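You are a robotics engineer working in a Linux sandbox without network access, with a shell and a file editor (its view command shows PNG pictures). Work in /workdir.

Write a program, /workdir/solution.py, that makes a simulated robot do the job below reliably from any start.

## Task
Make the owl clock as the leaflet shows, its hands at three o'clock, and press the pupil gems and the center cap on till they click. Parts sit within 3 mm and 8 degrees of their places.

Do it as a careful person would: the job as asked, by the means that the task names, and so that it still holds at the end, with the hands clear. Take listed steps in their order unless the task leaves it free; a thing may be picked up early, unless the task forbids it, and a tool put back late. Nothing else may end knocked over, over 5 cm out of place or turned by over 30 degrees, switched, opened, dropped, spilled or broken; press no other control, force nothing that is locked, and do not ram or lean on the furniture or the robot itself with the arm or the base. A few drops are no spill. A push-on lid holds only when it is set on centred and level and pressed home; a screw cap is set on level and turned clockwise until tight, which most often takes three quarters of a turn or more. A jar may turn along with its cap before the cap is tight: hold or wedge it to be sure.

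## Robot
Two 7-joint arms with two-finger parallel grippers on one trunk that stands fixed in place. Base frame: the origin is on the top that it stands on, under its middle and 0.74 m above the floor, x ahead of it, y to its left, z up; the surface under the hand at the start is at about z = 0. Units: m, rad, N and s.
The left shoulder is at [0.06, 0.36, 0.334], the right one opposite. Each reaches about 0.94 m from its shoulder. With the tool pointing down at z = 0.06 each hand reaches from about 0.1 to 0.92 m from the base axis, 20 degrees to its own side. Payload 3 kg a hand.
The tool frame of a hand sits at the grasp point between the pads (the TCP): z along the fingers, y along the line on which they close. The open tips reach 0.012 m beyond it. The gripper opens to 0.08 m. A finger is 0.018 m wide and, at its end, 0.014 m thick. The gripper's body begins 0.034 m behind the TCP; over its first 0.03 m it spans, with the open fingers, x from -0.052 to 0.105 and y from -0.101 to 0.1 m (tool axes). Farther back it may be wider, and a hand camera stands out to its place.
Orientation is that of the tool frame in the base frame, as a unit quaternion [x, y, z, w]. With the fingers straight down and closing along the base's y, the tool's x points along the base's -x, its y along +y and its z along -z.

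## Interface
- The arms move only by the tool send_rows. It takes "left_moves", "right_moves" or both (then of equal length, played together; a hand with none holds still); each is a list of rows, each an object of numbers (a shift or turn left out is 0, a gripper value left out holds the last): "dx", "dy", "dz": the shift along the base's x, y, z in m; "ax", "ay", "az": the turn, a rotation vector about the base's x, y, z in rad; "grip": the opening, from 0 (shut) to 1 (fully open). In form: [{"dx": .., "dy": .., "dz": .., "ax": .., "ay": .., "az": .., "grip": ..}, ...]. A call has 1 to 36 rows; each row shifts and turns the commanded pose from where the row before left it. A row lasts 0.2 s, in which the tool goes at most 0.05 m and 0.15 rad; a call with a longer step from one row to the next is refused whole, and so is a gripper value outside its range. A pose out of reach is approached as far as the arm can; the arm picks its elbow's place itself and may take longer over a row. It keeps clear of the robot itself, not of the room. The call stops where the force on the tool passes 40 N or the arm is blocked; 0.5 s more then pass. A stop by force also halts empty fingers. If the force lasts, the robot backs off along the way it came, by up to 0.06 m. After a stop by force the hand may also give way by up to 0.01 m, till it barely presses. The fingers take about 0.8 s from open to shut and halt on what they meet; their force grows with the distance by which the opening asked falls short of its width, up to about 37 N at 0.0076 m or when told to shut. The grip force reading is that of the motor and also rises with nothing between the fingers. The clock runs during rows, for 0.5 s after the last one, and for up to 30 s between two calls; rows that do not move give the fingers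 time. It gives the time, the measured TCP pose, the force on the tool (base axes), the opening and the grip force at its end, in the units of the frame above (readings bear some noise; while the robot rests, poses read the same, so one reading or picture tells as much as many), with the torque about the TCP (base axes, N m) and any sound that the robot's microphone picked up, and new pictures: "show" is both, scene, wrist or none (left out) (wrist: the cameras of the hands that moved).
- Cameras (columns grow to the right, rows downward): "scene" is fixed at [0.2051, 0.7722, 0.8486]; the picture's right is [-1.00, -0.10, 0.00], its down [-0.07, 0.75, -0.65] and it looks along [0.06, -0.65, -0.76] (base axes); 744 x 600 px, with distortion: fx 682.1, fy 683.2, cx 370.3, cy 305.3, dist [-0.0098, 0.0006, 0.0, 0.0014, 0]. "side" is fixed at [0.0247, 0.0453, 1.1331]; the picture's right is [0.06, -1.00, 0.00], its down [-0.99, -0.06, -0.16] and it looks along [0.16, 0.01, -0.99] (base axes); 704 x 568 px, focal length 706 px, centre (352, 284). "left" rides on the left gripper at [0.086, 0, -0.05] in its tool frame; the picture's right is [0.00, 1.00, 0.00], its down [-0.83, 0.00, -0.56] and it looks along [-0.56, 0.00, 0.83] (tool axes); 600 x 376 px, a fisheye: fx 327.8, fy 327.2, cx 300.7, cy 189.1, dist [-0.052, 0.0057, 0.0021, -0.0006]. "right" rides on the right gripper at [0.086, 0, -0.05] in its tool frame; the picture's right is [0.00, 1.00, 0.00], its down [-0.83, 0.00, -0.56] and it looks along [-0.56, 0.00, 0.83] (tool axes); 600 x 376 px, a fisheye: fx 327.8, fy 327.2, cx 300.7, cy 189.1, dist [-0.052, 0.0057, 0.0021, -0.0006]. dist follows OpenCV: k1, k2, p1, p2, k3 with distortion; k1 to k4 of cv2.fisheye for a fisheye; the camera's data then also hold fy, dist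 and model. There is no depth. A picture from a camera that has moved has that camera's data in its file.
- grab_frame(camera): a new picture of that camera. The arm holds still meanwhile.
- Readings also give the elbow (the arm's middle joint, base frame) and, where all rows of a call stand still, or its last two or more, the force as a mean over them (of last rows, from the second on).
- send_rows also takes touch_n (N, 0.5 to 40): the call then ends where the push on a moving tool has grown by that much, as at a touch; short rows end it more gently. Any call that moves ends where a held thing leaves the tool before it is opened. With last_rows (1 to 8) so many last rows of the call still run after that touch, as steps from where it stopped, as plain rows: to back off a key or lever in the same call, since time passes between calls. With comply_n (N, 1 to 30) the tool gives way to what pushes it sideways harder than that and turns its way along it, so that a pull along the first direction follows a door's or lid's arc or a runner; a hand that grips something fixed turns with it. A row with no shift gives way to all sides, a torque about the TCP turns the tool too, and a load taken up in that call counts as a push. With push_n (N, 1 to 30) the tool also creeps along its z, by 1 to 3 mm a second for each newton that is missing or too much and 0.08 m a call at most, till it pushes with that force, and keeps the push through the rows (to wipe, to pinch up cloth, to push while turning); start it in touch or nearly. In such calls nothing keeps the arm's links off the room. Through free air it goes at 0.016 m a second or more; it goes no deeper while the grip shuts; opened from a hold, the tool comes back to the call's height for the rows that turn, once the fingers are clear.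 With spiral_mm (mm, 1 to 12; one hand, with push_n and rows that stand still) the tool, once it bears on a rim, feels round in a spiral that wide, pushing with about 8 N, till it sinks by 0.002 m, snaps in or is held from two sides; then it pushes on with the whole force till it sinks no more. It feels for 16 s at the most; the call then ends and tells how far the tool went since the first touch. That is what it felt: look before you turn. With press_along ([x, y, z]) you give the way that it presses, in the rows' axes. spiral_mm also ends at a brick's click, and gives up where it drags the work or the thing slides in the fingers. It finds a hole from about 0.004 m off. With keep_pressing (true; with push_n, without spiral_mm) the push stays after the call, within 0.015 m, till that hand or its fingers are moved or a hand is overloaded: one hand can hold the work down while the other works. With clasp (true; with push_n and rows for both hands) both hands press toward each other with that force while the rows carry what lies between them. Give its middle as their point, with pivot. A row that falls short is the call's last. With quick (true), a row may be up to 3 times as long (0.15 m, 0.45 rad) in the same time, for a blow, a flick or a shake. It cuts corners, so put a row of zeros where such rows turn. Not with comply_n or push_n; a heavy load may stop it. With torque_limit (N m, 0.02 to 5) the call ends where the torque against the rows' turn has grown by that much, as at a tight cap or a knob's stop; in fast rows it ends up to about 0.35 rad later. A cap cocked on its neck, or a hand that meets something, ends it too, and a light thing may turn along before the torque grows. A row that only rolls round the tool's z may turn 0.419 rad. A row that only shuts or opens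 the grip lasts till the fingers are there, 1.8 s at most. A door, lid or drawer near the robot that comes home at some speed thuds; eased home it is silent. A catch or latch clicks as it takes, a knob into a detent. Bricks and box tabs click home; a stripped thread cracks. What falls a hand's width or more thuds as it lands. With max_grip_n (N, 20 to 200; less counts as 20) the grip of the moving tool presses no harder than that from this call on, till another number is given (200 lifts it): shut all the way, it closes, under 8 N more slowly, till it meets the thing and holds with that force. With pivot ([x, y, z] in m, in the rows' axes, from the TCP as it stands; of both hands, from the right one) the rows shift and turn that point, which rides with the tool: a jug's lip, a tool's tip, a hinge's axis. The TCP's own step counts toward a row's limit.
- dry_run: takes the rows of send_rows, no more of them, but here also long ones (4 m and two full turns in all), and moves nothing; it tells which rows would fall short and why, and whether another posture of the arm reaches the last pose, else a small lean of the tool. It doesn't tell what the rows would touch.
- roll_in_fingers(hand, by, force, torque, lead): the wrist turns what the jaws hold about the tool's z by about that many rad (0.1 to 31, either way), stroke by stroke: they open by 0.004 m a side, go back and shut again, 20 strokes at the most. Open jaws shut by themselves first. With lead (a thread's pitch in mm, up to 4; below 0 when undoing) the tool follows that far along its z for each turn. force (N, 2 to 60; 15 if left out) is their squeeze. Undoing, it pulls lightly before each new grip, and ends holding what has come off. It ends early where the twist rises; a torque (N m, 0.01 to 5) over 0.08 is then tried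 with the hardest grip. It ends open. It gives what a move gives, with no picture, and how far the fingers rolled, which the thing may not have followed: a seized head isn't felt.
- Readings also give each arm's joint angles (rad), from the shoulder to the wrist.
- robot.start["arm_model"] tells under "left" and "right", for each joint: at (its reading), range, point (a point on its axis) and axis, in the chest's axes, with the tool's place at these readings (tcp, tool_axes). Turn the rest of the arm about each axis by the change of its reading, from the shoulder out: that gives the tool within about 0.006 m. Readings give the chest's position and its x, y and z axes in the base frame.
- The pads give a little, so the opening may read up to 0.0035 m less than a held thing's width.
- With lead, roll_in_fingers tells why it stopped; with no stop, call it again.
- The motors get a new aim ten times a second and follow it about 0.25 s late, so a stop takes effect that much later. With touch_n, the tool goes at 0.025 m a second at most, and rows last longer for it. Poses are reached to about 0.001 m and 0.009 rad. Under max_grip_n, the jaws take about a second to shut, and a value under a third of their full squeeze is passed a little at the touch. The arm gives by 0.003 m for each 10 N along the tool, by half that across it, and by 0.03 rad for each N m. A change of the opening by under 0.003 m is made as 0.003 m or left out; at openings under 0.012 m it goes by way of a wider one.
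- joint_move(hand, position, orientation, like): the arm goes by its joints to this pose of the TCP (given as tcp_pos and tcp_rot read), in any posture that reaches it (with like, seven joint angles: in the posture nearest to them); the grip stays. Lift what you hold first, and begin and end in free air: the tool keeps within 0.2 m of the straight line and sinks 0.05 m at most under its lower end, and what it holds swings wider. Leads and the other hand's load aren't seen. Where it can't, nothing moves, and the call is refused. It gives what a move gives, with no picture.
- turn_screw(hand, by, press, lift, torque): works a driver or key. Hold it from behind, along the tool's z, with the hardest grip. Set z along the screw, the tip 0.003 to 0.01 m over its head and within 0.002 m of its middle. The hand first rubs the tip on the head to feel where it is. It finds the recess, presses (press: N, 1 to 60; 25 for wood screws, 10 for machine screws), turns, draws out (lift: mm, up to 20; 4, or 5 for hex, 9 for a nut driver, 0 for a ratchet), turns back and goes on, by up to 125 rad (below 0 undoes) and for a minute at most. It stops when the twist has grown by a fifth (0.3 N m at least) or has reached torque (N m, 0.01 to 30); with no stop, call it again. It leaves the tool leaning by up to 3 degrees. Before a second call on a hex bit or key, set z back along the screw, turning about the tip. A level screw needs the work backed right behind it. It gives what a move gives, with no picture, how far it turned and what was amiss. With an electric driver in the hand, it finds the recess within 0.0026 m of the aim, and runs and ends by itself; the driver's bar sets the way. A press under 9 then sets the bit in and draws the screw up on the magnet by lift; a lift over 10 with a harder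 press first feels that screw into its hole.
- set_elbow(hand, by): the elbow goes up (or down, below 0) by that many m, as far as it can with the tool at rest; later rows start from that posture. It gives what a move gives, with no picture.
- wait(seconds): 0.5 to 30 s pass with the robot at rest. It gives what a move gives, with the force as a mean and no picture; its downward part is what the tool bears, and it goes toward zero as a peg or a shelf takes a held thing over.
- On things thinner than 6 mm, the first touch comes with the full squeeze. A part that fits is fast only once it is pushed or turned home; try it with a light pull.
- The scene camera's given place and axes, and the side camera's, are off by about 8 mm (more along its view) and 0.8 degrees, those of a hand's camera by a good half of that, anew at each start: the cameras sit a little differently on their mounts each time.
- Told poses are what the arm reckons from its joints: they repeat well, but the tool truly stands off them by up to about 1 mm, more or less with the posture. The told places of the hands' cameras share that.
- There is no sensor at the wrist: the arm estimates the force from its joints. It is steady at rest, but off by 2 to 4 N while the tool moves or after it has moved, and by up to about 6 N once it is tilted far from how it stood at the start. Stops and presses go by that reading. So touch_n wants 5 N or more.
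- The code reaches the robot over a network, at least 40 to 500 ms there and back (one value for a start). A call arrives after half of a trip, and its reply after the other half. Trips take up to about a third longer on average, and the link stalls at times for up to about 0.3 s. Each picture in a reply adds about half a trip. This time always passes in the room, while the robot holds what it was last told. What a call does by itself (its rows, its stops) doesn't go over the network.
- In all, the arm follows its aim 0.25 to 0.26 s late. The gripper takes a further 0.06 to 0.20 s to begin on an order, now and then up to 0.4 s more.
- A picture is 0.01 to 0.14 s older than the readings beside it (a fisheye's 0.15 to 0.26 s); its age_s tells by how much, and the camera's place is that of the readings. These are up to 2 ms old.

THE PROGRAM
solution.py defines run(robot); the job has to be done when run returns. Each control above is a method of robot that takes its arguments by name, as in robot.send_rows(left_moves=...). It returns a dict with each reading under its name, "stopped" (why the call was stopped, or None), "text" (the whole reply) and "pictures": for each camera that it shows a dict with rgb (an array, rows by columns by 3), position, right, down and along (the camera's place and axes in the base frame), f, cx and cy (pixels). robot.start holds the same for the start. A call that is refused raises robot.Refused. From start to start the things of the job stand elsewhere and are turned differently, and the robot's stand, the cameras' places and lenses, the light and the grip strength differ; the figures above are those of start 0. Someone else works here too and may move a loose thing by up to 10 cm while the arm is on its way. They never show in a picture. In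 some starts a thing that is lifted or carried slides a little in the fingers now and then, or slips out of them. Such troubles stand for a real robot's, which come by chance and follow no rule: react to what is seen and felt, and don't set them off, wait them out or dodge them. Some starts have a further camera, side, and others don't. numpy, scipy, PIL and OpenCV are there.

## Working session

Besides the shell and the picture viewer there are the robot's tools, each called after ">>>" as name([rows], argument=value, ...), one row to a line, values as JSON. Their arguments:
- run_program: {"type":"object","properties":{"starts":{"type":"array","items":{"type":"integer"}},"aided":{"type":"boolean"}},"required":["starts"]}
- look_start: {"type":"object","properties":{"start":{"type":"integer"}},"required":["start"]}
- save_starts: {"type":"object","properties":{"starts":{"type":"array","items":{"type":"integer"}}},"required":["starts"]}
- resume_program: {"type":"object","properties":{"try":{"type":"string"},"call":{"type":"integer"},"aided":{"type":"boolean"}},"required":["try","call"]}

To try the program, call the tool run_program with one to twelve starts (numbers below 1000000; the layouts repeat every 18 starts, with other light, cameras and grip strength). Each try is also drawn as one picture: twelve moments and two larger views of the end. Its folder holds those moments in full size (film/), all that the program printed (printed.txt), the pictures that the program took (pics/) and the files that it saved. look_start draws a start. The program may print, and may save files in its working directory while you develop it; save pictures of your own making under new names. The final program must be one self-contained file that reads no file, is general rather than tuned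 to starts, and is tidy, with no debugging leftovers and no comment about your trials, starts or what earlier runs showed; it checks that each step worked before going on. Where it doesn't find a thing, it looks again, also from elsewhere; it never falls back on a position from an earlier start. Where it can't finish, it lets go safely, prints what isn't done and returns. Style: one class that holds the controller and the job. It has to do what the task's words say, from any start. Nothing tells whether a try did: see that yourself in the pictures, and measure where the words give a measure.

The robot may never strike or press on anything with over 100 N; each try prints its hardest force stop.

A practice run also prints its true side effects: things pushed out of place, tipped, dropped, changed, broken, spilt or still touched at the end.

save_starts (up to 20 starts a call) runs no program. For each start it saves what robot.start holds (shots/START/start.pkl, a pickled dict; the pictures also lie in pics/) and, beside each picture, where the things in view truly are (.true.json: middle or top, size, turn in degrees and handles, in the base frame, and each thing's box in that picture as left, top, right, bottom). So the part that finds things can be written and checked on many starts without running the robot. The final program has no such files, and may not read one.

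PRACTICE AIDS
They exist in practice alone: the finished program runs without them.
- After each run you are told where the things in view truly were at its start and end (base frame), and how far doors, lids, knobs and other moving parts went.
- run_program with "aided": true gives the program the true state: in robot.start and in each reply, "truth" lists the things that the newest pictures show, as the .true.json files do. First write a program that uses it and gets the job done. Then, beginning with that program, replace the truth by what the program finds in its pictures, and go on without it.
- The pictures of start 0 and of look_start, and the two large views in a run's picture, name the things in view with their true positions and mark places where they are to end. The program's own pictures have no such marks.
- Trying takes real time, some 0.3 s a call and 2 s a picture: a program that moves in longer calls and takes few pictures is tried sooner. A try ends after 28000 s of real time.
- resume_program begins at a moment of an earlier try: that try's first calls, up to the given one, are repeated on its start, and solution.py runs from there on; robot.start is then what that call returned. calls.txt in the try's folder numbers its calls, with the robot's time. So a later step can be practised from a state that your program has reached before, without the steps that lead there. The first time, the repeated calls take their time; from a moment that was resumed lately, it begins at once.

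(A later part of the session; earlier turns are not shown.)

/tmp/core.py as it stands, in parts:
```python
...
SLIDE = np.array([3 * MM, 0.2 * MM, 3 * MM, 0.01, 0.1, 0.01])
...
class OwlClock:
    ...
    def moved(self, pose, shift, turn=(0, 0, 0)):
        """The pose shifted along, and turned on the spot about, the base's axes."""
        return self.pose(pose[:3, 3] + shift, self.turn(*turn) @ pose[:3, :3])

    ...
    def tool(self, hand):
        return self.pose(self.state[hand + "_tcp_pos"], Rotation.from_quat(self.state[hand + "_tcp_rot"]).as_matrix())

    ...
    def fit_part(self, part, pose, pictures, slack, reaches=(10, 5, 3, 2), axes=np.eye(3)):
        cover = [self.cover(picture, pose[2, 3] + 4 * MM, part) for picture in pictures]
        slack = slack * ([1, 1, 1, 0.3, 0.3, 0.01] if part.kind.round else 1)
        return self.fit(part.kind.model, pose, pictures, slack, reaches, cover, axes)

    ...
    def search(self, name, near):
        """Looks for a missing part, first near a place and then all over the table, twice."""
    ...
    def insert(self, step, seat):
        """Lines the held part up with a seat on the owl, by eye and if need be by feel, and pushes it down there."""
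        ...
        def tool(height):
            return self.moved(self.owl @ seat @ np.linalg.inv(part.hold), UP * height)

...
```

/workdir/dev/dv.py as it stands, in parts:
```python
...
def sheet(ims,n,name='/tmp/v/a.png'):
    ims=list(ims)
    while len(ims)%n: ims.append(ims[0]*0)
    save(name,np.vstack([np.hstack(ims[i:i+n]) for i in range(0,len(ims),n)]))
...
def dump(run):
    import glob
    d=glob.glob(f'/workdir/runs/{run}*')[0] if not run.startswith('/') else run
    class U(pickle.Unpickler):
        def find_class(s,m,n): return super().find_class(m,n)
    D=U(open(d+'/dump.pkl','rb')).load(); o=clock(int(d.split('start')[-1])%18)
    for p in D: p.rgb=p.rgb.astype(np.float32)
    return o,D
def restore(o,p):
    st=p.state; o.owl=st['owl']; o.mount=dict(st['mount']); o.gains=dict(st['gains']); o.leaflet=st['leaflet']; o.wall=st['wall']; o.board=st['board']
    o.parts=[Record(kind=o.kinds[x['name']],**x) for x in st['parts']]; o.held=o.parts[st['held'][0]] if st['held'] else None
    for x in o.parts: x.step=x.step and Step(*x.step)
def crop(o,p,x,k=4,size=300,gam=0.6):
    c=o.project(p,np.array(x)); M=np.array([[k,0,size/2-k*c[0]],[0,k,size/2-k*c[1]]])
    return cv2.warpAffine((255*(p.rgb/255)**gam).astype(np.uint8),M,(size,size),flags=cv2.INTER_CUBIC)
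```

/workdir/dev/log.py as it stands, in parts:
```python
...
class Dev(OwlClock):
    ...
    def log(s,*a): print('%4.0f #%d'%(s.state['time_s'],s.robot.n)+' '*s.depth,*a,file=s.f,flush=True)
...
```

View /tmp/v/a.png

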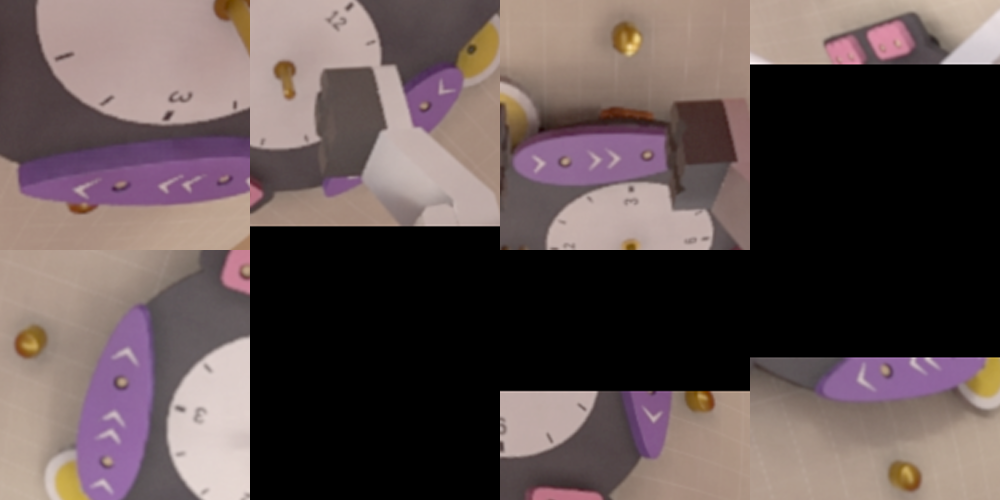

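```bash
cd /workdir
awk '$1>=891 && $1<=1047' runs/014_start22/log.txt | sed -e 's/  */ /g' | cut -c1-140 | grep -v "keep_track\|seated owl" | head -42; echo; awk '$1>=1100' runs/014_start24/log.txt | sed -e 's/  */ /g' | cut -c1-150 | grep -v "keep_track\|seated\|fit pick\|True touch\|True grip\|fit insert\|SEATED.*True\|RECOG" | head -60
```

```text
 891 #688 send l True touch=12 z75.6 [ 0.4 -0.7 3.1] [ 0.2 -0.1 -0.1] F[-1.1 1.4 7. ] w14.3
 891 #689 REPLY send_rows stopped in row 4 (left hand): the force on the tool changed by as much as was asked; the c 
 893 #689 send l False touch=10 z71.6 [ 0.8 -0.1 11.8] [ 0.2 -0.1 -0.1] F[ 1.7 -1.4 -0.9] w14.3
 896 #690 send l False push_=12 z68.5 [0. 0. 0.] [0. 0. 0.] F[ 9. 0.3 12.2] w14.3
 896 #691 REPLY send_rows stopped in row 14 (left hand): it sank and bears again, or is held from two sides; the com 
 903 #691 send l False push_=12 spira=3.5 z60.4 [0. 0. 0.] [0. 0. 0.] F[ 2.9 -1.3 1.7] w14.3
 906 #692 send l False push_=20 z57.4 [0. 0. 0.] [0. 0. 0.] F[ 1.6 3.2 20.4] w14.3
 906 #692 INSERT cap -> True
 908 #693 send l True grip z57.8 [-0.2 0. 0.4] [ 0.1 0. -0. ] F[ 0.5 -1.1 -0.2] w25.4
 909 #694 FELL left [0.89, 0.18, 0.122, 2.573, -0.014, 0.396, 1.023] [-1.129, -0.56, 0.733, 2.599, -0.054, 1.141, -1.524] room 118 time_s: 9
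 909 #694 send l False z99.1 [-2.1 1.4 -7.3] [ 0.2 0.1 -0. ] F[ 1.4 -1.3 -1. ] w25.4
 909 #694 PUT_ON cap -> True
 912 #697 send l True grip z139.3 [ 0. -0.2 -0. ] [-0.1 0.1 0. ] F[ 0.2 -1.4 -1.3] w0.0
 915 #698 send l True touch=12 z87.2 [ 0.1 -0.4 -0.1] [-0.1 0.1 0. ] F[ 0.5 -1.6 -0.2] w0.0
 916 #699 send l True touch=8 z78.8 [-0.2 -0. 0.5] [-0.1 0.1 0. ] F[-0.8 -1.9 0.4] w0.0
 916 #700 REPLY send_rows stopped in row 3 (left hand): the force on the tool passed its limit at 40 N (the readings 
 917 #700 send l False push_=30 z74.2 [0. 0. 0.] [0. 0. 0.] F[0.1 1.3 3.8] w0.0
 920 #703 send l True grip z139.6 [0.2 0.1 0.3] [0. 0.2 0. ] F[ 1.7 -0.5 -0.9] w0.0
 922 #704 send l True touch=12 z87.0 [-0.1 -0.1 -0.3] [0. 0.2 0. ] F[ 0.2 -1.6 1. ] w0.0
 924 #705 send l True touch=8 z78.6 [ 0.2 -0.1 0.3] [0. 0.2 0. ] F[-0.7 0.5 0.3] w0.0
 924 #706 REPLY send_rows stopped in row 3 (left hand): the force on the tool passed its limit at 40 N (the readings 
 925 #706 send l False push_=30 z74.4 [0. 0. 0.] [0. 0. 0.] F[ 0.5 0.3 -0.7] w0.0
 926 #707 PRESS cap[289. -22. 48.7] h68 l1 -> None
 927 #709 fit seated gold [157] s0.00 n0 [-0. -0. 0.] [0. 0. 0.]
 927 #709 SEATED cap[289. -22. 48.7] h68 l1 -> False
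 933 #712 fit seated gold [158] s0.00 n0 [-0. 0. 0.] [ 0. -0. -0.]
 933 #712 SEATED cap[289. -22. 48.7] h68 l1 -> False
 941 #718 RECOGNISE -> fit s0.65 False
 948 #721 RECOGNISE -> fit s0.36 False
 953 #724 RECOGNISE -> fit s0.58 False
 953 #724 FORGET cap[289. -22. 48.7] h68 l1 -> None
 953 #724 INSPECT cap[289. -22. 48.7] h68 l1 -> False
 957 #727 RECOGNISE -> fit s0.00 True
 957 #727 RECOGNISE -> fit s0.06 True
 961 #730 RECOGNISE -> fit s0.00 True
 961 #730 RECOGNISE -> fit s0.12 True
 974 #737 RECOGNISE -> fit s0.00 True
 979 #740 RECOGNISE -> fit s0.00 True
 990 #749 RECOGNISE -> fit s0.00 True
 993 #752 RECOGNISE -> fit s0.00 True
1028 #771 RECOGNISE -> fit s0.00 True
1047 #782 SEARCH cap -> None

 from [0.4, 1.09, 1.03, 1.64, -0.77, 0.82, -3.4] to [0.46, 0.75, 0.58, 1.61, 0.32, 0.94, 0.55] right
1113 #844 INSPECT cap[ 322.7 -109.9 9.9] h138 l17 TILTED -> True
1113 #844 PLAN cap[ 322.7 -109.9 9.9] h138 l17 TILTED -> way(left False tot0.7 g0.6 w16 at[ 323. -111. 25.] z[0.02, 0.07, -1.0] yaw160)
1135 #860 PICK cap[ 321.9 -109.8 11.3] h138 l17 TILTED -> True
1140 #863 fit follow_hold gold [196] s0.95 n38 [-3. -0.1 0.5] [ 0. -0.5 0. ]
1140 #863 FOLLOW_HOLD pic196 -> True
1142 #866 fit follow_hold gold [197] s0.95 n39 [-0.4 -0. -0. ] [ 0. -0.4 0. ]
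1146 #869 REPLY send_rows stopped in row 4 (left hand): the force on the tool changed by as much as was asked; the c 
1147 #869 send l False touch=6 z28.8 [-0.1 -0. 5.6] [-0. -0. 0.2] F[0.3 0.1 1.4] w14.5
1149 #871 LAY cap -> None
1176 #888 FORGET cap[328.2 135.7 12.8] h-67 l1 TILTED -> None
1176 #888 INSPECT cap[328.2 135.7 12.8] h-67 l1 TILTED -> False
1180 #891 SEARCH cap -> None
1187 #897 INSPECT cap[325.4 136.5 14.5] h158 l24 TILTED -> True
1187 #897 PLAN cap[325.4 136.5 14.5] h158 l24 TILTED -> way(right False tot0.1 g0.0 w16 at[325. 135. 28.] z[0.04, -0.0, -1.0] yaw88)
1207 #913 PICK cap[325.7 138.1 10.1] h158 l24 TILTED -> True
1210 #916 fit follow_hold gold [209] s0.42 n22 [ 2.2 -0.1 -0.9] [0. 0.3 0. ]
1217 #921 LAY cap -> None
1225 #928 INSPECT cap[322.3 131.7 10.5] h151 l17 TILTED -> True
1225 #928 PLAN cap[322.3 131.7 10.5] h151 l17 TILTED -> way(right False tot0.6 g0.5 w16 at[322. 130. 26.] z[0.04, 0.01, -1.0] yaw105)
1242 #944 PICK cap[322.6 130.1 11.4] h151 l17 TILTED -> True
1246 #947 fit follow_hold gold [216] s0.82 n37 [ 0.7 -0.2 -0.6] [-0. 0.3 -0. ]
1249 #950 REPLY send_rows stopped in row 4 (right hand): the force on the tool changed by as much as was asked; the 
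1251 #950 send r False touch=6 z26.4 [-0.4 -0.4 4.2] [ 0.1 -0. 0.2] F[-1. 0.6 1.3] w14.5
1253 #952 LAY cap -> None
1261 #959 INSPECT cap[327. 130.2 9.5] h177 l0 -> True
1261 #959 PLAN cap[327. 130.2 9.5] h177 l0 -> way(right True tot0.1 g0.0 w16 at[327. 130. 24.] z[-0.0, 0.0, -1.0] yaw64)
1269 #967 PICK cap[328. 130. 9.1] h177 l0 -> False
1291 #980 INSPECT cap[327.8 129.5 13.3] h106 l19 TILTED -> True
1291 #980 PLAN cap[327.8 129.5 13.3] h106 l19 TILTED -> way(right False tot0.1 g0.1 w16 at[327. 131. 27.] z[-0.02, -0.05, -1.0] yaw-28)
1310 #996 PICK cap[328.5 129.4 10.8] h106 l20 TILTED -> True
1313 #999 fit follow_hold gold [229] s0.44 n24 [ 0.8 0. -0.7] [0. 0.4 0. ]
1320 #1004 LAY cap -> None
1328 #1011 INSPECT cap[327.9 131.6 11. ] h171 l18 TILTED -> True
1328 #1011 PLAN cap[327.9 131.6 11. ] h171 l18 TILTED -> way(right False tot0.1 g0.0 w16 at[327. 130. 25.] z[-0.0, 0.0, -1.0] yaw60)
1346 #1027 PICK cap[327.6 132.1 9.8] h171 l18 TILTED -> True
1349 #1030 fit follow_hold gold [236] s0.87 n34 [-0.1 -0.1 -0.8] [-0. 0.1 -0. ]
1352 #1033 REPLY send_rows stopped in row 5 (right hand): the force on the tool changed by as much as was asked; the 
1354 #1033 send r False touch=6 z26.0 [-0.3 -0.1 3.6] [0. 0.1 0.1] F[ 0.2 -0.6 1.9] w14.5
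1356 #1035 LAY cap -> None
1383 #1052 FORGET cap[332. 131.7 10.9] h135 l1 TILTED -> None
1383 #1052 INSPECT cap[332. 131.7 10.9] h135 l1 TILTED -> False
1405 #1068 SEARCH cap -> None
1413 #1074 INSPECT cap[331.5 132. 9. ] h104 l0 -> True
1413 #1074 PLAN cap[331.5 132. 9. ] h104 l0 -> way(right True tot0.0 g0.0 w16 at[332. 132. 23.] z[0.0, -0.0, -1.0] yaw59)
1438 #1094 PICK cap[331.6 131.4 9.3] h104 l0 -> True
1443 #1098 fit follow_hold gold [252] s0.26 n15 [-0.4 0.1 0.6] [ 0. 0.3 -0. ]
1445 #1101 fit follow_hold gold [253] s0.31 n17 [-2.7 0.2 1.5] [ 0. 0. -0.]
1447 #1104 REPLY send_rows stopped in row 3 (right hand): the force on the tool changed by as much as was asked; the 
1448 #1104 send r False touch=10 z75.8 [ 0.1 0.3 10.9] [-0.1 0. 0. ] F[1.1 0. 2.7] w17.7
1451 #1105 send r False push_=12 z74.7 [0. 0. 0.] [0. 0. 0.] F[ 1.1 -0.4 11.3] w17.5
1468 #1106 send r False push_=12 spira=3.5 z70.6 [0. 0. 0.] [0. 0. 0.] F[-0.9 -1.8 8. ] w14.5
1472 #1107 send r False push_=20 z65.4 [0. 0. 0.] [0. 0. 0.] F[ 3.8 -2.3 21.8] w14.6
1472 #1107 INSERT cap -> True
1474 #1109 FELL right [0.883, 0.087, 0.229, 2.69, -0.044, 0.368, 1.155] [-1.237, -0.6, 0.033, 2.601, 0.021, 1.14, -1.585] room 73 time_s: 1474.3 / lef
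1474 #1109 send r False z106.3 [-3. -2.1 -8.1] [ 0. -0. 0.1] F[ 0.8 -0.6 -0.6] w28.6
1474 #1109 PUT_ON cap -> True
1485 #1115 send r False push_=30 z74.4 [0. 0. 0.] [0. 0. 0.] F[-3. -8.4 28.5] w0.0
1486 #1116 FELL right [0.923, 0.054, 0.192, 2.7, -0.037, 0.386, 0.759] [-1.237, -0.6, 0.033, 2.601, 0.021, 1.14, -1.585] room 84 time_s: 1485.9 / left
1486 #1116 send r False z114.3 [ 0. -0.6 -9.1] [ 0.1 0. -0.1] F[ 1.2 1. -2.3] w0.0
```

```bash
cd /workdir && cat > /tmp/t1.py <<'E'
import sys; sys.path.insert(0,'/workdir/dev')
from dv import *
ims=[]
for run,ns in (('014_start22',(157,159,160,163)),('014_start24',(171,172,185,186,190,195,197,198))):
  o,D=dump(run)
  for n in ns:
    p=D[n]; restore(o,p)
    t=[t for t in p.truth if 'cap' in t['name']]
    x=t[0]['centre'] if t else x
    ims.append(crop(o,p,x,k=2,size=250,gam=.7)); print(n,p.by,x,t and t[0]['tilt'])
sheet(ims,4)
E
rm -f /tmp/v/a.png; python /tmp/t1.py
```

```text
157 confirm [0.291, -0.059, 0.042] 90
159 look [0.291, -0.059, 0.042] 90
160 look [0.291, -0.059, 0.042] 90
163 look [0.291, -0.059, 0.042] 90
171 look [0.341, -0.122, 0.017] 87
172 look [0.341, -0.122, 0.017] 87
185 look [0.325, -0.11, 0.017] 90
186 pick [0.325, -0.11, 0.017] 90
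190 look [0.325, -0.11, 0.017] 90
195 pick [0.325, -0.112, 0.017] 88
197 lay [0.328, 0.136, 0.105] 72
198 look [0.326, 0.137, 0.017] 90
```

View /tmp/v/a.png

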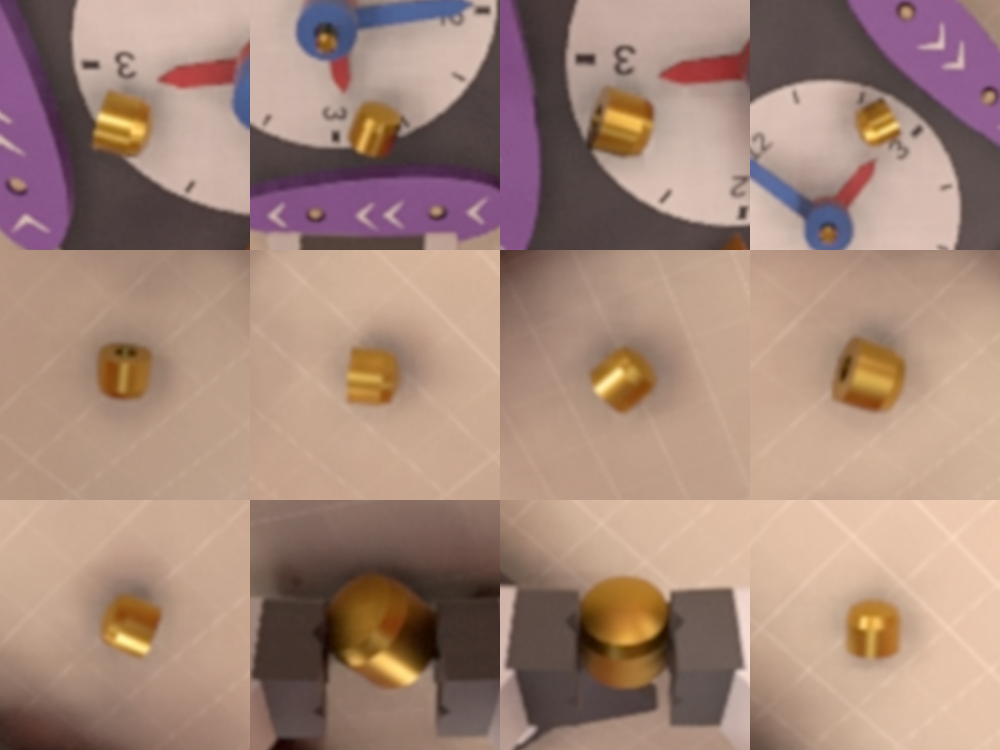

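```bash
cd /workdir && python - <<'E'
import glob,re
for run in sorted(glob.glob('runs/01[124]_*')):
    L=open(run+'/log.txt').read().split('\n'); out=[]; cur=None
    for i,l in enumerate(L):
        m=re.search(r'PLAN (foot).*way\((\w+) (\w+) .* w(\d+) at\[\s*\S+\s+\S+\s+(\S+)\] z\[.*, (\S+)\]',l)
        if m: cur=[m.group(2)[0],'w'+m.group(4),m.group(6),'']; out.append(cur)
        elif 'PLAN' in l: cur=None
        m=re.search(r'follow_hold pink \[\d+\] s\S+ n\d+ \[(.*?)\]',l)
        if m and cur:
            v=[float(x) for x in m.group(1).split()]
            if abs(v[2])>1.1: cur[3]+='SLID%s'%v[2]
    print(run[5:],' | '.join(' '.join(c) for c in out))
E
```

```text
011_start1 l w36 -1.0  | r w36 -0.96 SLID1.2 | l w36 -1.0 SLID1.7
011_start17 r w23 -1.0 SLID1.9 | r w23 -0.96 SLID1.8
011_start5 r w23 -0.96  | r w23 -0.96  | r w30 -0.96 SLID1.9 | r w36 -1.0  | r w23 -0.96  | r w30 -0.99  | r w37 -0.99  | r w23 -0.76 SLID1.9 | l w36 -1.0 
011_start8 
012_start10 r w36 -1.0  | r w36 -0.96 SLID2.7
012_start11 r w36 -1.0  | r w36 -0.99 
012_start12 r w23 -0.99  | r w36 -0.96 
012_start15 r w23 -0.96  | r w36 -0.96  | r w36 -0.96 
012_start17 r w23 -1.0  | r w23 -0.96 
012_start6 r w36 -0.96  | r w36 -1.0  | r w36 -0.94  | r w36 -1.0 
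012_start8 r w36 -0.96  | r w36 -0.96  | l w36 -1.0 
012_start9 r w36 -1.0  | r w23 -0.96  | r w23 -0.76 SLID2.1 | l w36 -1.0 
014_start18 r w23 -1.0  | r w36 -1.0 
014_start20 r w30 -0.98  | r w23 -0.99  | r w36 -1.0 
014_start22 l w23 -0.95  | r w36 -1.0  | l w36 -0.99 
014_start24 r w36 -0.94  | r w36 -1.0  | r w36 -0.94 SLID2.8 | r w36 -1.0 SLID3.2
014_start25 r w23 -0.94  | r w36 -0.96 
014_start27 r w36 -1.0  | r w23 -0.94 
014_start31 l w23 -1.0  | r w36 -0.99 
014_start32 l w36 -0.99 SLID-2.1 | r w37 -0.98  | r w36 -1.0  | l w23 -1.0 
014_start34 r w23 -1.0  | r w23 -0.94 
```

```bash
cd /workdir && python - <<'E'
import glob,re,collections
S=collections.defaultdict(list)
for run in sorted(glob.glob('runs/01[24]_*')):
    L=open(run+'/log.txt').read().split('\n'); cur=None
    for i,l in enumerate(L):
        m=re.search(r'send . \w+ touch=10 z(\S+) \[(.*?)\]',l)
        if m: z0=float(m.group(1)); e=float(m.group(2).split()[2])-1.5; cur=['%.0f'%e]; 
        m=re.search(r'send . \w+ push_=(\d+) (spira=\S+ )?z(\S+)',l)
        if m and cur: cur.append(('S' if m.group(2) else 'p' if m.group(1)=='12' else 'P')+'%.0f'%(float(m.group(3))-z0+e))
        if 'snap' in l and cur: cur.append('*')
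        m=re.search(r'INSERT (.*) -> (\w+)',l)
        if m and cur: S[m.group(1)].append(''.join(cur)+('' if m.group(2)=='True' else 'X')); cur=None
for k,v in S.items(): print(k,' '.join(v))
E
```

```text
wing 0 0 -0 -0 0 0 -1 -0 -0 -0 -0 0 0 -0 0 0 7p-0 -0 8p-0 -0 -0 -0 0 0 0 -0 -0 0 -0 -0 -0 -0 0 0
foot 0 0 1 0 8p0 1 0 -0 -1 0 0 0 0 0 7p-0 0 0 0 -0 -0 0 0 0 0 0 -1 8p0 -0 0 0 0 -0 1 7p-0
beak -0 -1 0 -1 -0 -0 -0 -0 -0 7p-0 -1 -0 -0 6p-1 -1 -0
yellow eye 1 0 0 0 0 0 17p-0 0 0 0 16p0 0 0 0 0 0
teal eye 0 0 -0 0 0 0 0 0 0 1 0 -0 2 0 -0 0
gem 11p11*S3 8p8S2*P1 7p-0P-1 7p1*P-1 8p7*S1 2*P-0 1*P-1 7p0*P-3 2*P1 1*P0 7p2P1 7p1*P-2 8p8*S1 7p1*P-1 11p10S5p5X 7p6S2*P0 7p1*P-1 2*P0 8p7*S0 7p1*P0 8p8*S1 6p1*P-0 7p6S2*P-1 7p1*P-2 1*P-2 1*P0 9p8*S1 6*p-0 2*P-1 2*P0 1*P-0 6*p0 2*P1
hour hand 0 -1 -0 -1 -1 -0 -0 26p-0 -0 0 -0 26p0 -0 -0 -1 -1
minute hand -1 -0 -1 -0 -1 -1 0 -0 -1 -0 -1 17p17S-1 -0 0 -0
cap 1*P-0 6p4*S-3 1*P-2 -0*P-4 0 1*P-3 7*p-3 0*P-1 12p8S5p5X 11p7S5p4X 10p7S-1P-4 4P3P3X 9p8S4P-1 5p4*S-4 -0*P-4 1*P-3 10p5S5p5X -0*P-3
```

```bash
cd /workdir && grep -l "PRESS gem" runs/01[124]_*/log.txt; grep -h -B16 -A4 "PRESS gem" runs/01[24]_*/log.txt | sed -e 's/  */ /g' | cut -c1-150 | grep -v "fit \|FELL" | head -50; cat > /tmp/t4.py <<'E'
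import sys,glob,re; sys.path.insert(0,'/workdir/dev')
from dv import *
R={'gem':[],'cap':[]}
for run in sorted(glob.glob('/workdir/runs/01[24]_*')):
    o,D=dump(run); ref=None
    for k,p in enumerate(D):
        if not p.state['held']: ref=None; continue
        restore(o,p); part=o.held
        if part.name not in R or not part.flat: continue
        if ref is None: ref=part.sight
        t=min([t for t in p.truth if part.name in t['name']] or [None],key=lambda t:0 if t is None else np.linalg.norm(t['centre']-p.tool[:3,3]))
        if t is None: continue
        still=o.fit_part(part,p.tool@ref,[p],SLIDE*.03,(2,),p.tool[:3,:3])
        fit=o.fit_part(part,p.tool@ref,[p],SLIDE,(14,8,4,2),p.tool[:3,:3])
        sim=[]
        for d in ([0,0,-2.5],[-2,0,-2],[1.5,0,-2.5]):
            g=o.moved(ref,np.array(d)*1e-3)
            sim.append((o.fit_part(part,p.tool@g,[p],SLIDE*.03,(2,),p.tool[:3,:3]).support,o.fit_part(part,p.tool@g,[p],SLIDE,(14,8,4,2),p.tool[:3,:3]).support))
        R[part.name].append((still.support,fit.support,t['tilt'],*np.ravel(sim)))
for n,r in R.items():
    r=np.array(r); print(n,len(r)); print(' lowest still/fit/tilt',[tuple(x) for x in r[np.argsort(r[:,0])][:12,:3].round(2).tolist()])
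    g=r[r[:,2]<5]
    for j in (3,5,7): print('  simulated slide: still pct',np.percentile(g[:,j],[50,90,100]).round(2),'fit pct',np.percentile(g[:,j+1],[0,10,50]).round(2))
E
python /tmp/t4.py
```

```text
runs/012_start6/log.txt
 639 #439 send l False touch=10 z63.6 [ 0.4 -0.3 8.2] [-0.1 -0.1 0.2] F[-0.7 -0.4 -1.6] w17.4
 643 #440 send l False push_=12 z58.6 [0. 0. 0.] [0. 0. 0.] F[-2.4 4.1 10.9] w17.2
 646 #441 send l False push_=20 z58.2 [0. 0. 0.] [0. 0. 0.] F[-2.6 6.9 20.2] w17.2
 646 #441 INSERT gem -> True
 648 #442 send l True grip z56.8 [-1.1 0.3 -1.4] [ 0. -0. -0.1] F[-1.9 1.7 -2.3] w29.2
 650 #443 send l False z100.1 [-0.6 0.1 -7.1] [ 0. -0. -0.1] F[ 0.7 0.1 -2.2] w29.2
 650 #443 PUT_ON gem -> True
 653 #446 send l True grip z128.6 [ 0. -0.4 0.1] [ 0.2 -0. -0. ] F[ 0.6 -1.6 -2.6] w0.0
 656 #447 send l True touch=12 z76.0 [ 0.1 0. -0.5] [0.2 0. 0. ] F[ 0.6 -1.1 -2.3] w0.0
 656 #448 REPLY send_rows stopped in row 3 (left hand): the force on the tool changed by as much as was asked; the c 
 658 #448 send l False touch=8 z70.2 [ 0.5 -0.4 2.7] [0.2 0. 0. ] F[ 0.2 0.3 -1. ] w0.0
 658 #449 REPLY send_rows snap
 661 #449 send l False push_=30 z68.7 [0. 0. 0.] [0. 0. 0.] F[-6.1 7.8 31.9] w0.0
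 662 #450 send l False z103.9 [ -1. 2. -13.8] [-0.1 -0. -0. ] F[ 2.1 -0.3 -2.5] w0.0
 662 #450 PRESS gem[400.8 14.1 44.4] h113 l0 -> None
 664 #452 SEATED gem[400.8 14.1 44.4] h113 l0 -> True
 664 #452 DO_STEP gem -> True
gem 72
 lowest still/fit/tilt [(0.11, 0.67, 1.0), (0.13, 0.89, 0.0), (0.14, 0.88, 1.0), (0.15, 0.97, 1.0), (0.2, 0.36, 32.0), (0.22, 0.73, 0.0), (0.22, 0.98, 1.0), (0.22, 0.97, 23.0), (0.32, 0.87, 0.0), (0.38, 0.88, 0.0), (0.5, 0.98, 0.0), (0.51, 0.52, 0.0)]
  simulated slide: still pct [0.07 0.15 0.24] fit pct [0.51 0.65 0.93]
  simulated slide: still pct [0.08 0.15 0.24] fit pct [0.55 0.64 0.93]
  simulated slide: still pct [0.1  0.52 0.61] fit pct [0.59 0.74 0.93]
cap 48
 lowest still/fit/tilt [(0.0, 0.49, 53.0), (0.02, 0.8, 1.0), (0.05, 0.51, 0.0), (0.07, 0.17, 1.0), (0.08, 0.75, 0.0), (0.11, 0.2, 0.0), (0.15, 0.29, 33.0), (0.15, 0.63, 1.0), (0.18, 0.33, 90.0), (0.19, 0.73, 0.0), (0.19, 0.21, 0.0), (0.2, 0.22, 35.0)]
  simulated slide: still pct [0.02 0.09 0.39] fit pct [0.16 0.35 0.73]
  simulated slide: still pct [0.   0.03 0.26] fit pct [0.2  0.34 0.69]
  simulated slide: still pct [0.02 0.23 0.45] fit pct [0.18 0.31 0.71]
```

```bash
cd /workdir && cat > /tmp/t4.py <<'E'
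import sys,glob,re; sys.path.insert(0,'/workdir/dev')
from dv import *
R={'gem':[],'cap':[]}
def still(o,part,p,hold):
    f=o.fit_part(part,p.tool@hold,[p],SLIDE*.01,(4,),p.tool[:3,:3]); m=np.abs(f.misses[0]); return (m<2.5).mean()
for run in sorted(glob.glob('/workdir/runs/01[24]_*')):
    o,D=dump(run); ref=None
    for k,p in enumerate(D):
        if not p.state['held']: ref=None; continue
        restore(o,p); part=o.held
        if part.name not in R or not part.flat: continue
        if ref is None: ref=part.sight
        t=min([t for t in p.truth if part.name in t['name']] or [None],key=lambda t:0 if t is None else np.linalg.norm(t['centre']-p.tool[:3,3]))
        if t is None: continue
        fit=o.fit_part(part,p.tool@ref,[p],SLIDE,(14,8,4,2),p.tool[:3,:3])
        sim=[still(o,part,p,o.moved(ref,np.array(d)*1e-3)) for d in ([0,0,-2.5],[-2,0,-2],[1.5,0,-2.5])]
        R[part.name].append((still(o,part,p,ref),fit.support,t['tilt'],*np.ravel(sim)))
for n,r in R.items():
    r=np.array(r); print(n,len(r)); print(' lowest still/fit/tilt',[tuple(x) for x in r[np.argsort(r[:,0])][:12,:3].round(2).tolist()])
    g=r[r[:,2]<5]
    for j in (3,4,5): print('  simulated slide: still pct',np.percentile(g[:,j],[50,90,100]).round(2))
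E
python /tmp/t4.py
```

```text
gem 72
 lowest still/fit/tilt [(0.35, 0.36, 32.0), (0.75, 0.73, 0.0), (0.78, 0.52, 0.0), (0.78, 0.75, 0.0), (0.8, 0.67, 1.0), (0.82, 0.78, 0.0), (0.82, 0.78, 0.0), (0.83, 0.72, 0.0), (0.85, 0.69, 0.0), (0.86, 0.85, 1.0), (0.87, 0.76, 0.0), (0.87, 0.79, 0.0)]
  simulated slide: still pct [0.18 0.33 0.83]
  simulated slide: still pct [0.15 0.29 0.42]
  simulated slide: still pct [0.68 0.91 1.  ]
cap 48
 lowest still/fit/tilt [(0.0, 0.49, 53.0), (0.26, 0.21, 0.0), (0.32, 0.2, 0.0), (0.34, 0.31, 0.0), (0.34, 0.17, 1.0), (0.34, 0.29, 32.0), (0.36, 0.74, 0.0), (0.37, 0.29, 33.0), (0.4, 0.65, 0.0), (0.4, 0.55, 0.0), (0.41, 0.35, 0.0), (0.41, 0.39, 0.0)]
  simulated slide: still pct [0.05 0.42 0.54]
  simulated slide: still pct [0.03 0.3  0.5 ]
  simulated slide: still pct [0.28 0.65 0.87]
```

```bash
cd /workdir && cat > dev/t_moved.py <<'E'
# things that jumped between two pictures without being held
import sys,glob,re; sys.path.insert(0,'/workdir/dev')
from dv import *
for run in sorted(sum([glob.glob('/workdir/runs/'+g) for g in sys.argv[1:]],[])):
    o,D=dump(run); last={}; out=[]; busy=-9
    for k,p in enumerate(D):
        if p.state['held']: busy=k
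        T={}
        for t in p.truth or []: T.setdefault(t['name'],[]).append(np.array(t['centre']))
        owl=T.get('owl clock body',last.get('owl clock body',[0]))[0]
        for n,cs in T.items():
            old=last.setdefault(n,[])
            for c in cs:
                d=[np.linalg.norm(c-x) for x in old]
                if len(old)<(2 if n in('owl wing','owl foot','pupil gem') else 1) and (not d or min(d)>.02) and len(cs)>len(old)-(k<14): old.append(c); continue
                j=int(np.argmin(d))
                if .02<d[j]<.12 and k>busy+2 and c[2]<.038 and old[j][2]<.038 and not(k+1<len(D) and D[k+1].state['held']): out.append('%s@%d rel%s by%s'%(n[-8:],k,((c-owl)[:2]*1e3).round().astype(int),((c-old[j])[:2]*1e3).round().astype(int)))
                old[j]=c
    print(run[14:],'; '.join(out))
E
python dev/t_moved.py '011*' '012*' '014*'
```

```text
011_start1 
011_start17 
011_start5 
011_start8 
012_start10 
012_start11 
012_start12 owl wing@22 rel[   3 -273] by[-73  45]; owl wing@22 rel[  76 -318] by[ 73 -45]; owl wing@23 rel[   3 -273] by[-73  45]; owl wing@23 rel[  76 -318] by[ 73 -45]; owl wing@24 rel[   3 -273] by[-73  45]; owl wing@24 rel[  76 -318] by[ 73 -45]
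012_start15 
012_start17 
012_start6 eye disc@78 rel[ 114 -136] by[ 4 66]
012_start8 
012_start9 eye disc@80 rel[ 73 228] by[ 6 91]
014_start18 
014_start20 
014_start22 eye disc@83 rel[ 98 117] by[ 48 -24]
014_start24 ock body@2 rel[0 0] by[-53  32]; ute hand@152 rel[ 33 150] by[ -9 -22]
014_start25 
014_start27 ock body@2 rel[0 0] by[ 23 -70]
014_start31 
014_start32 eye disc@92 rel[ 86 238] by[-30  91]
014_start34 
```

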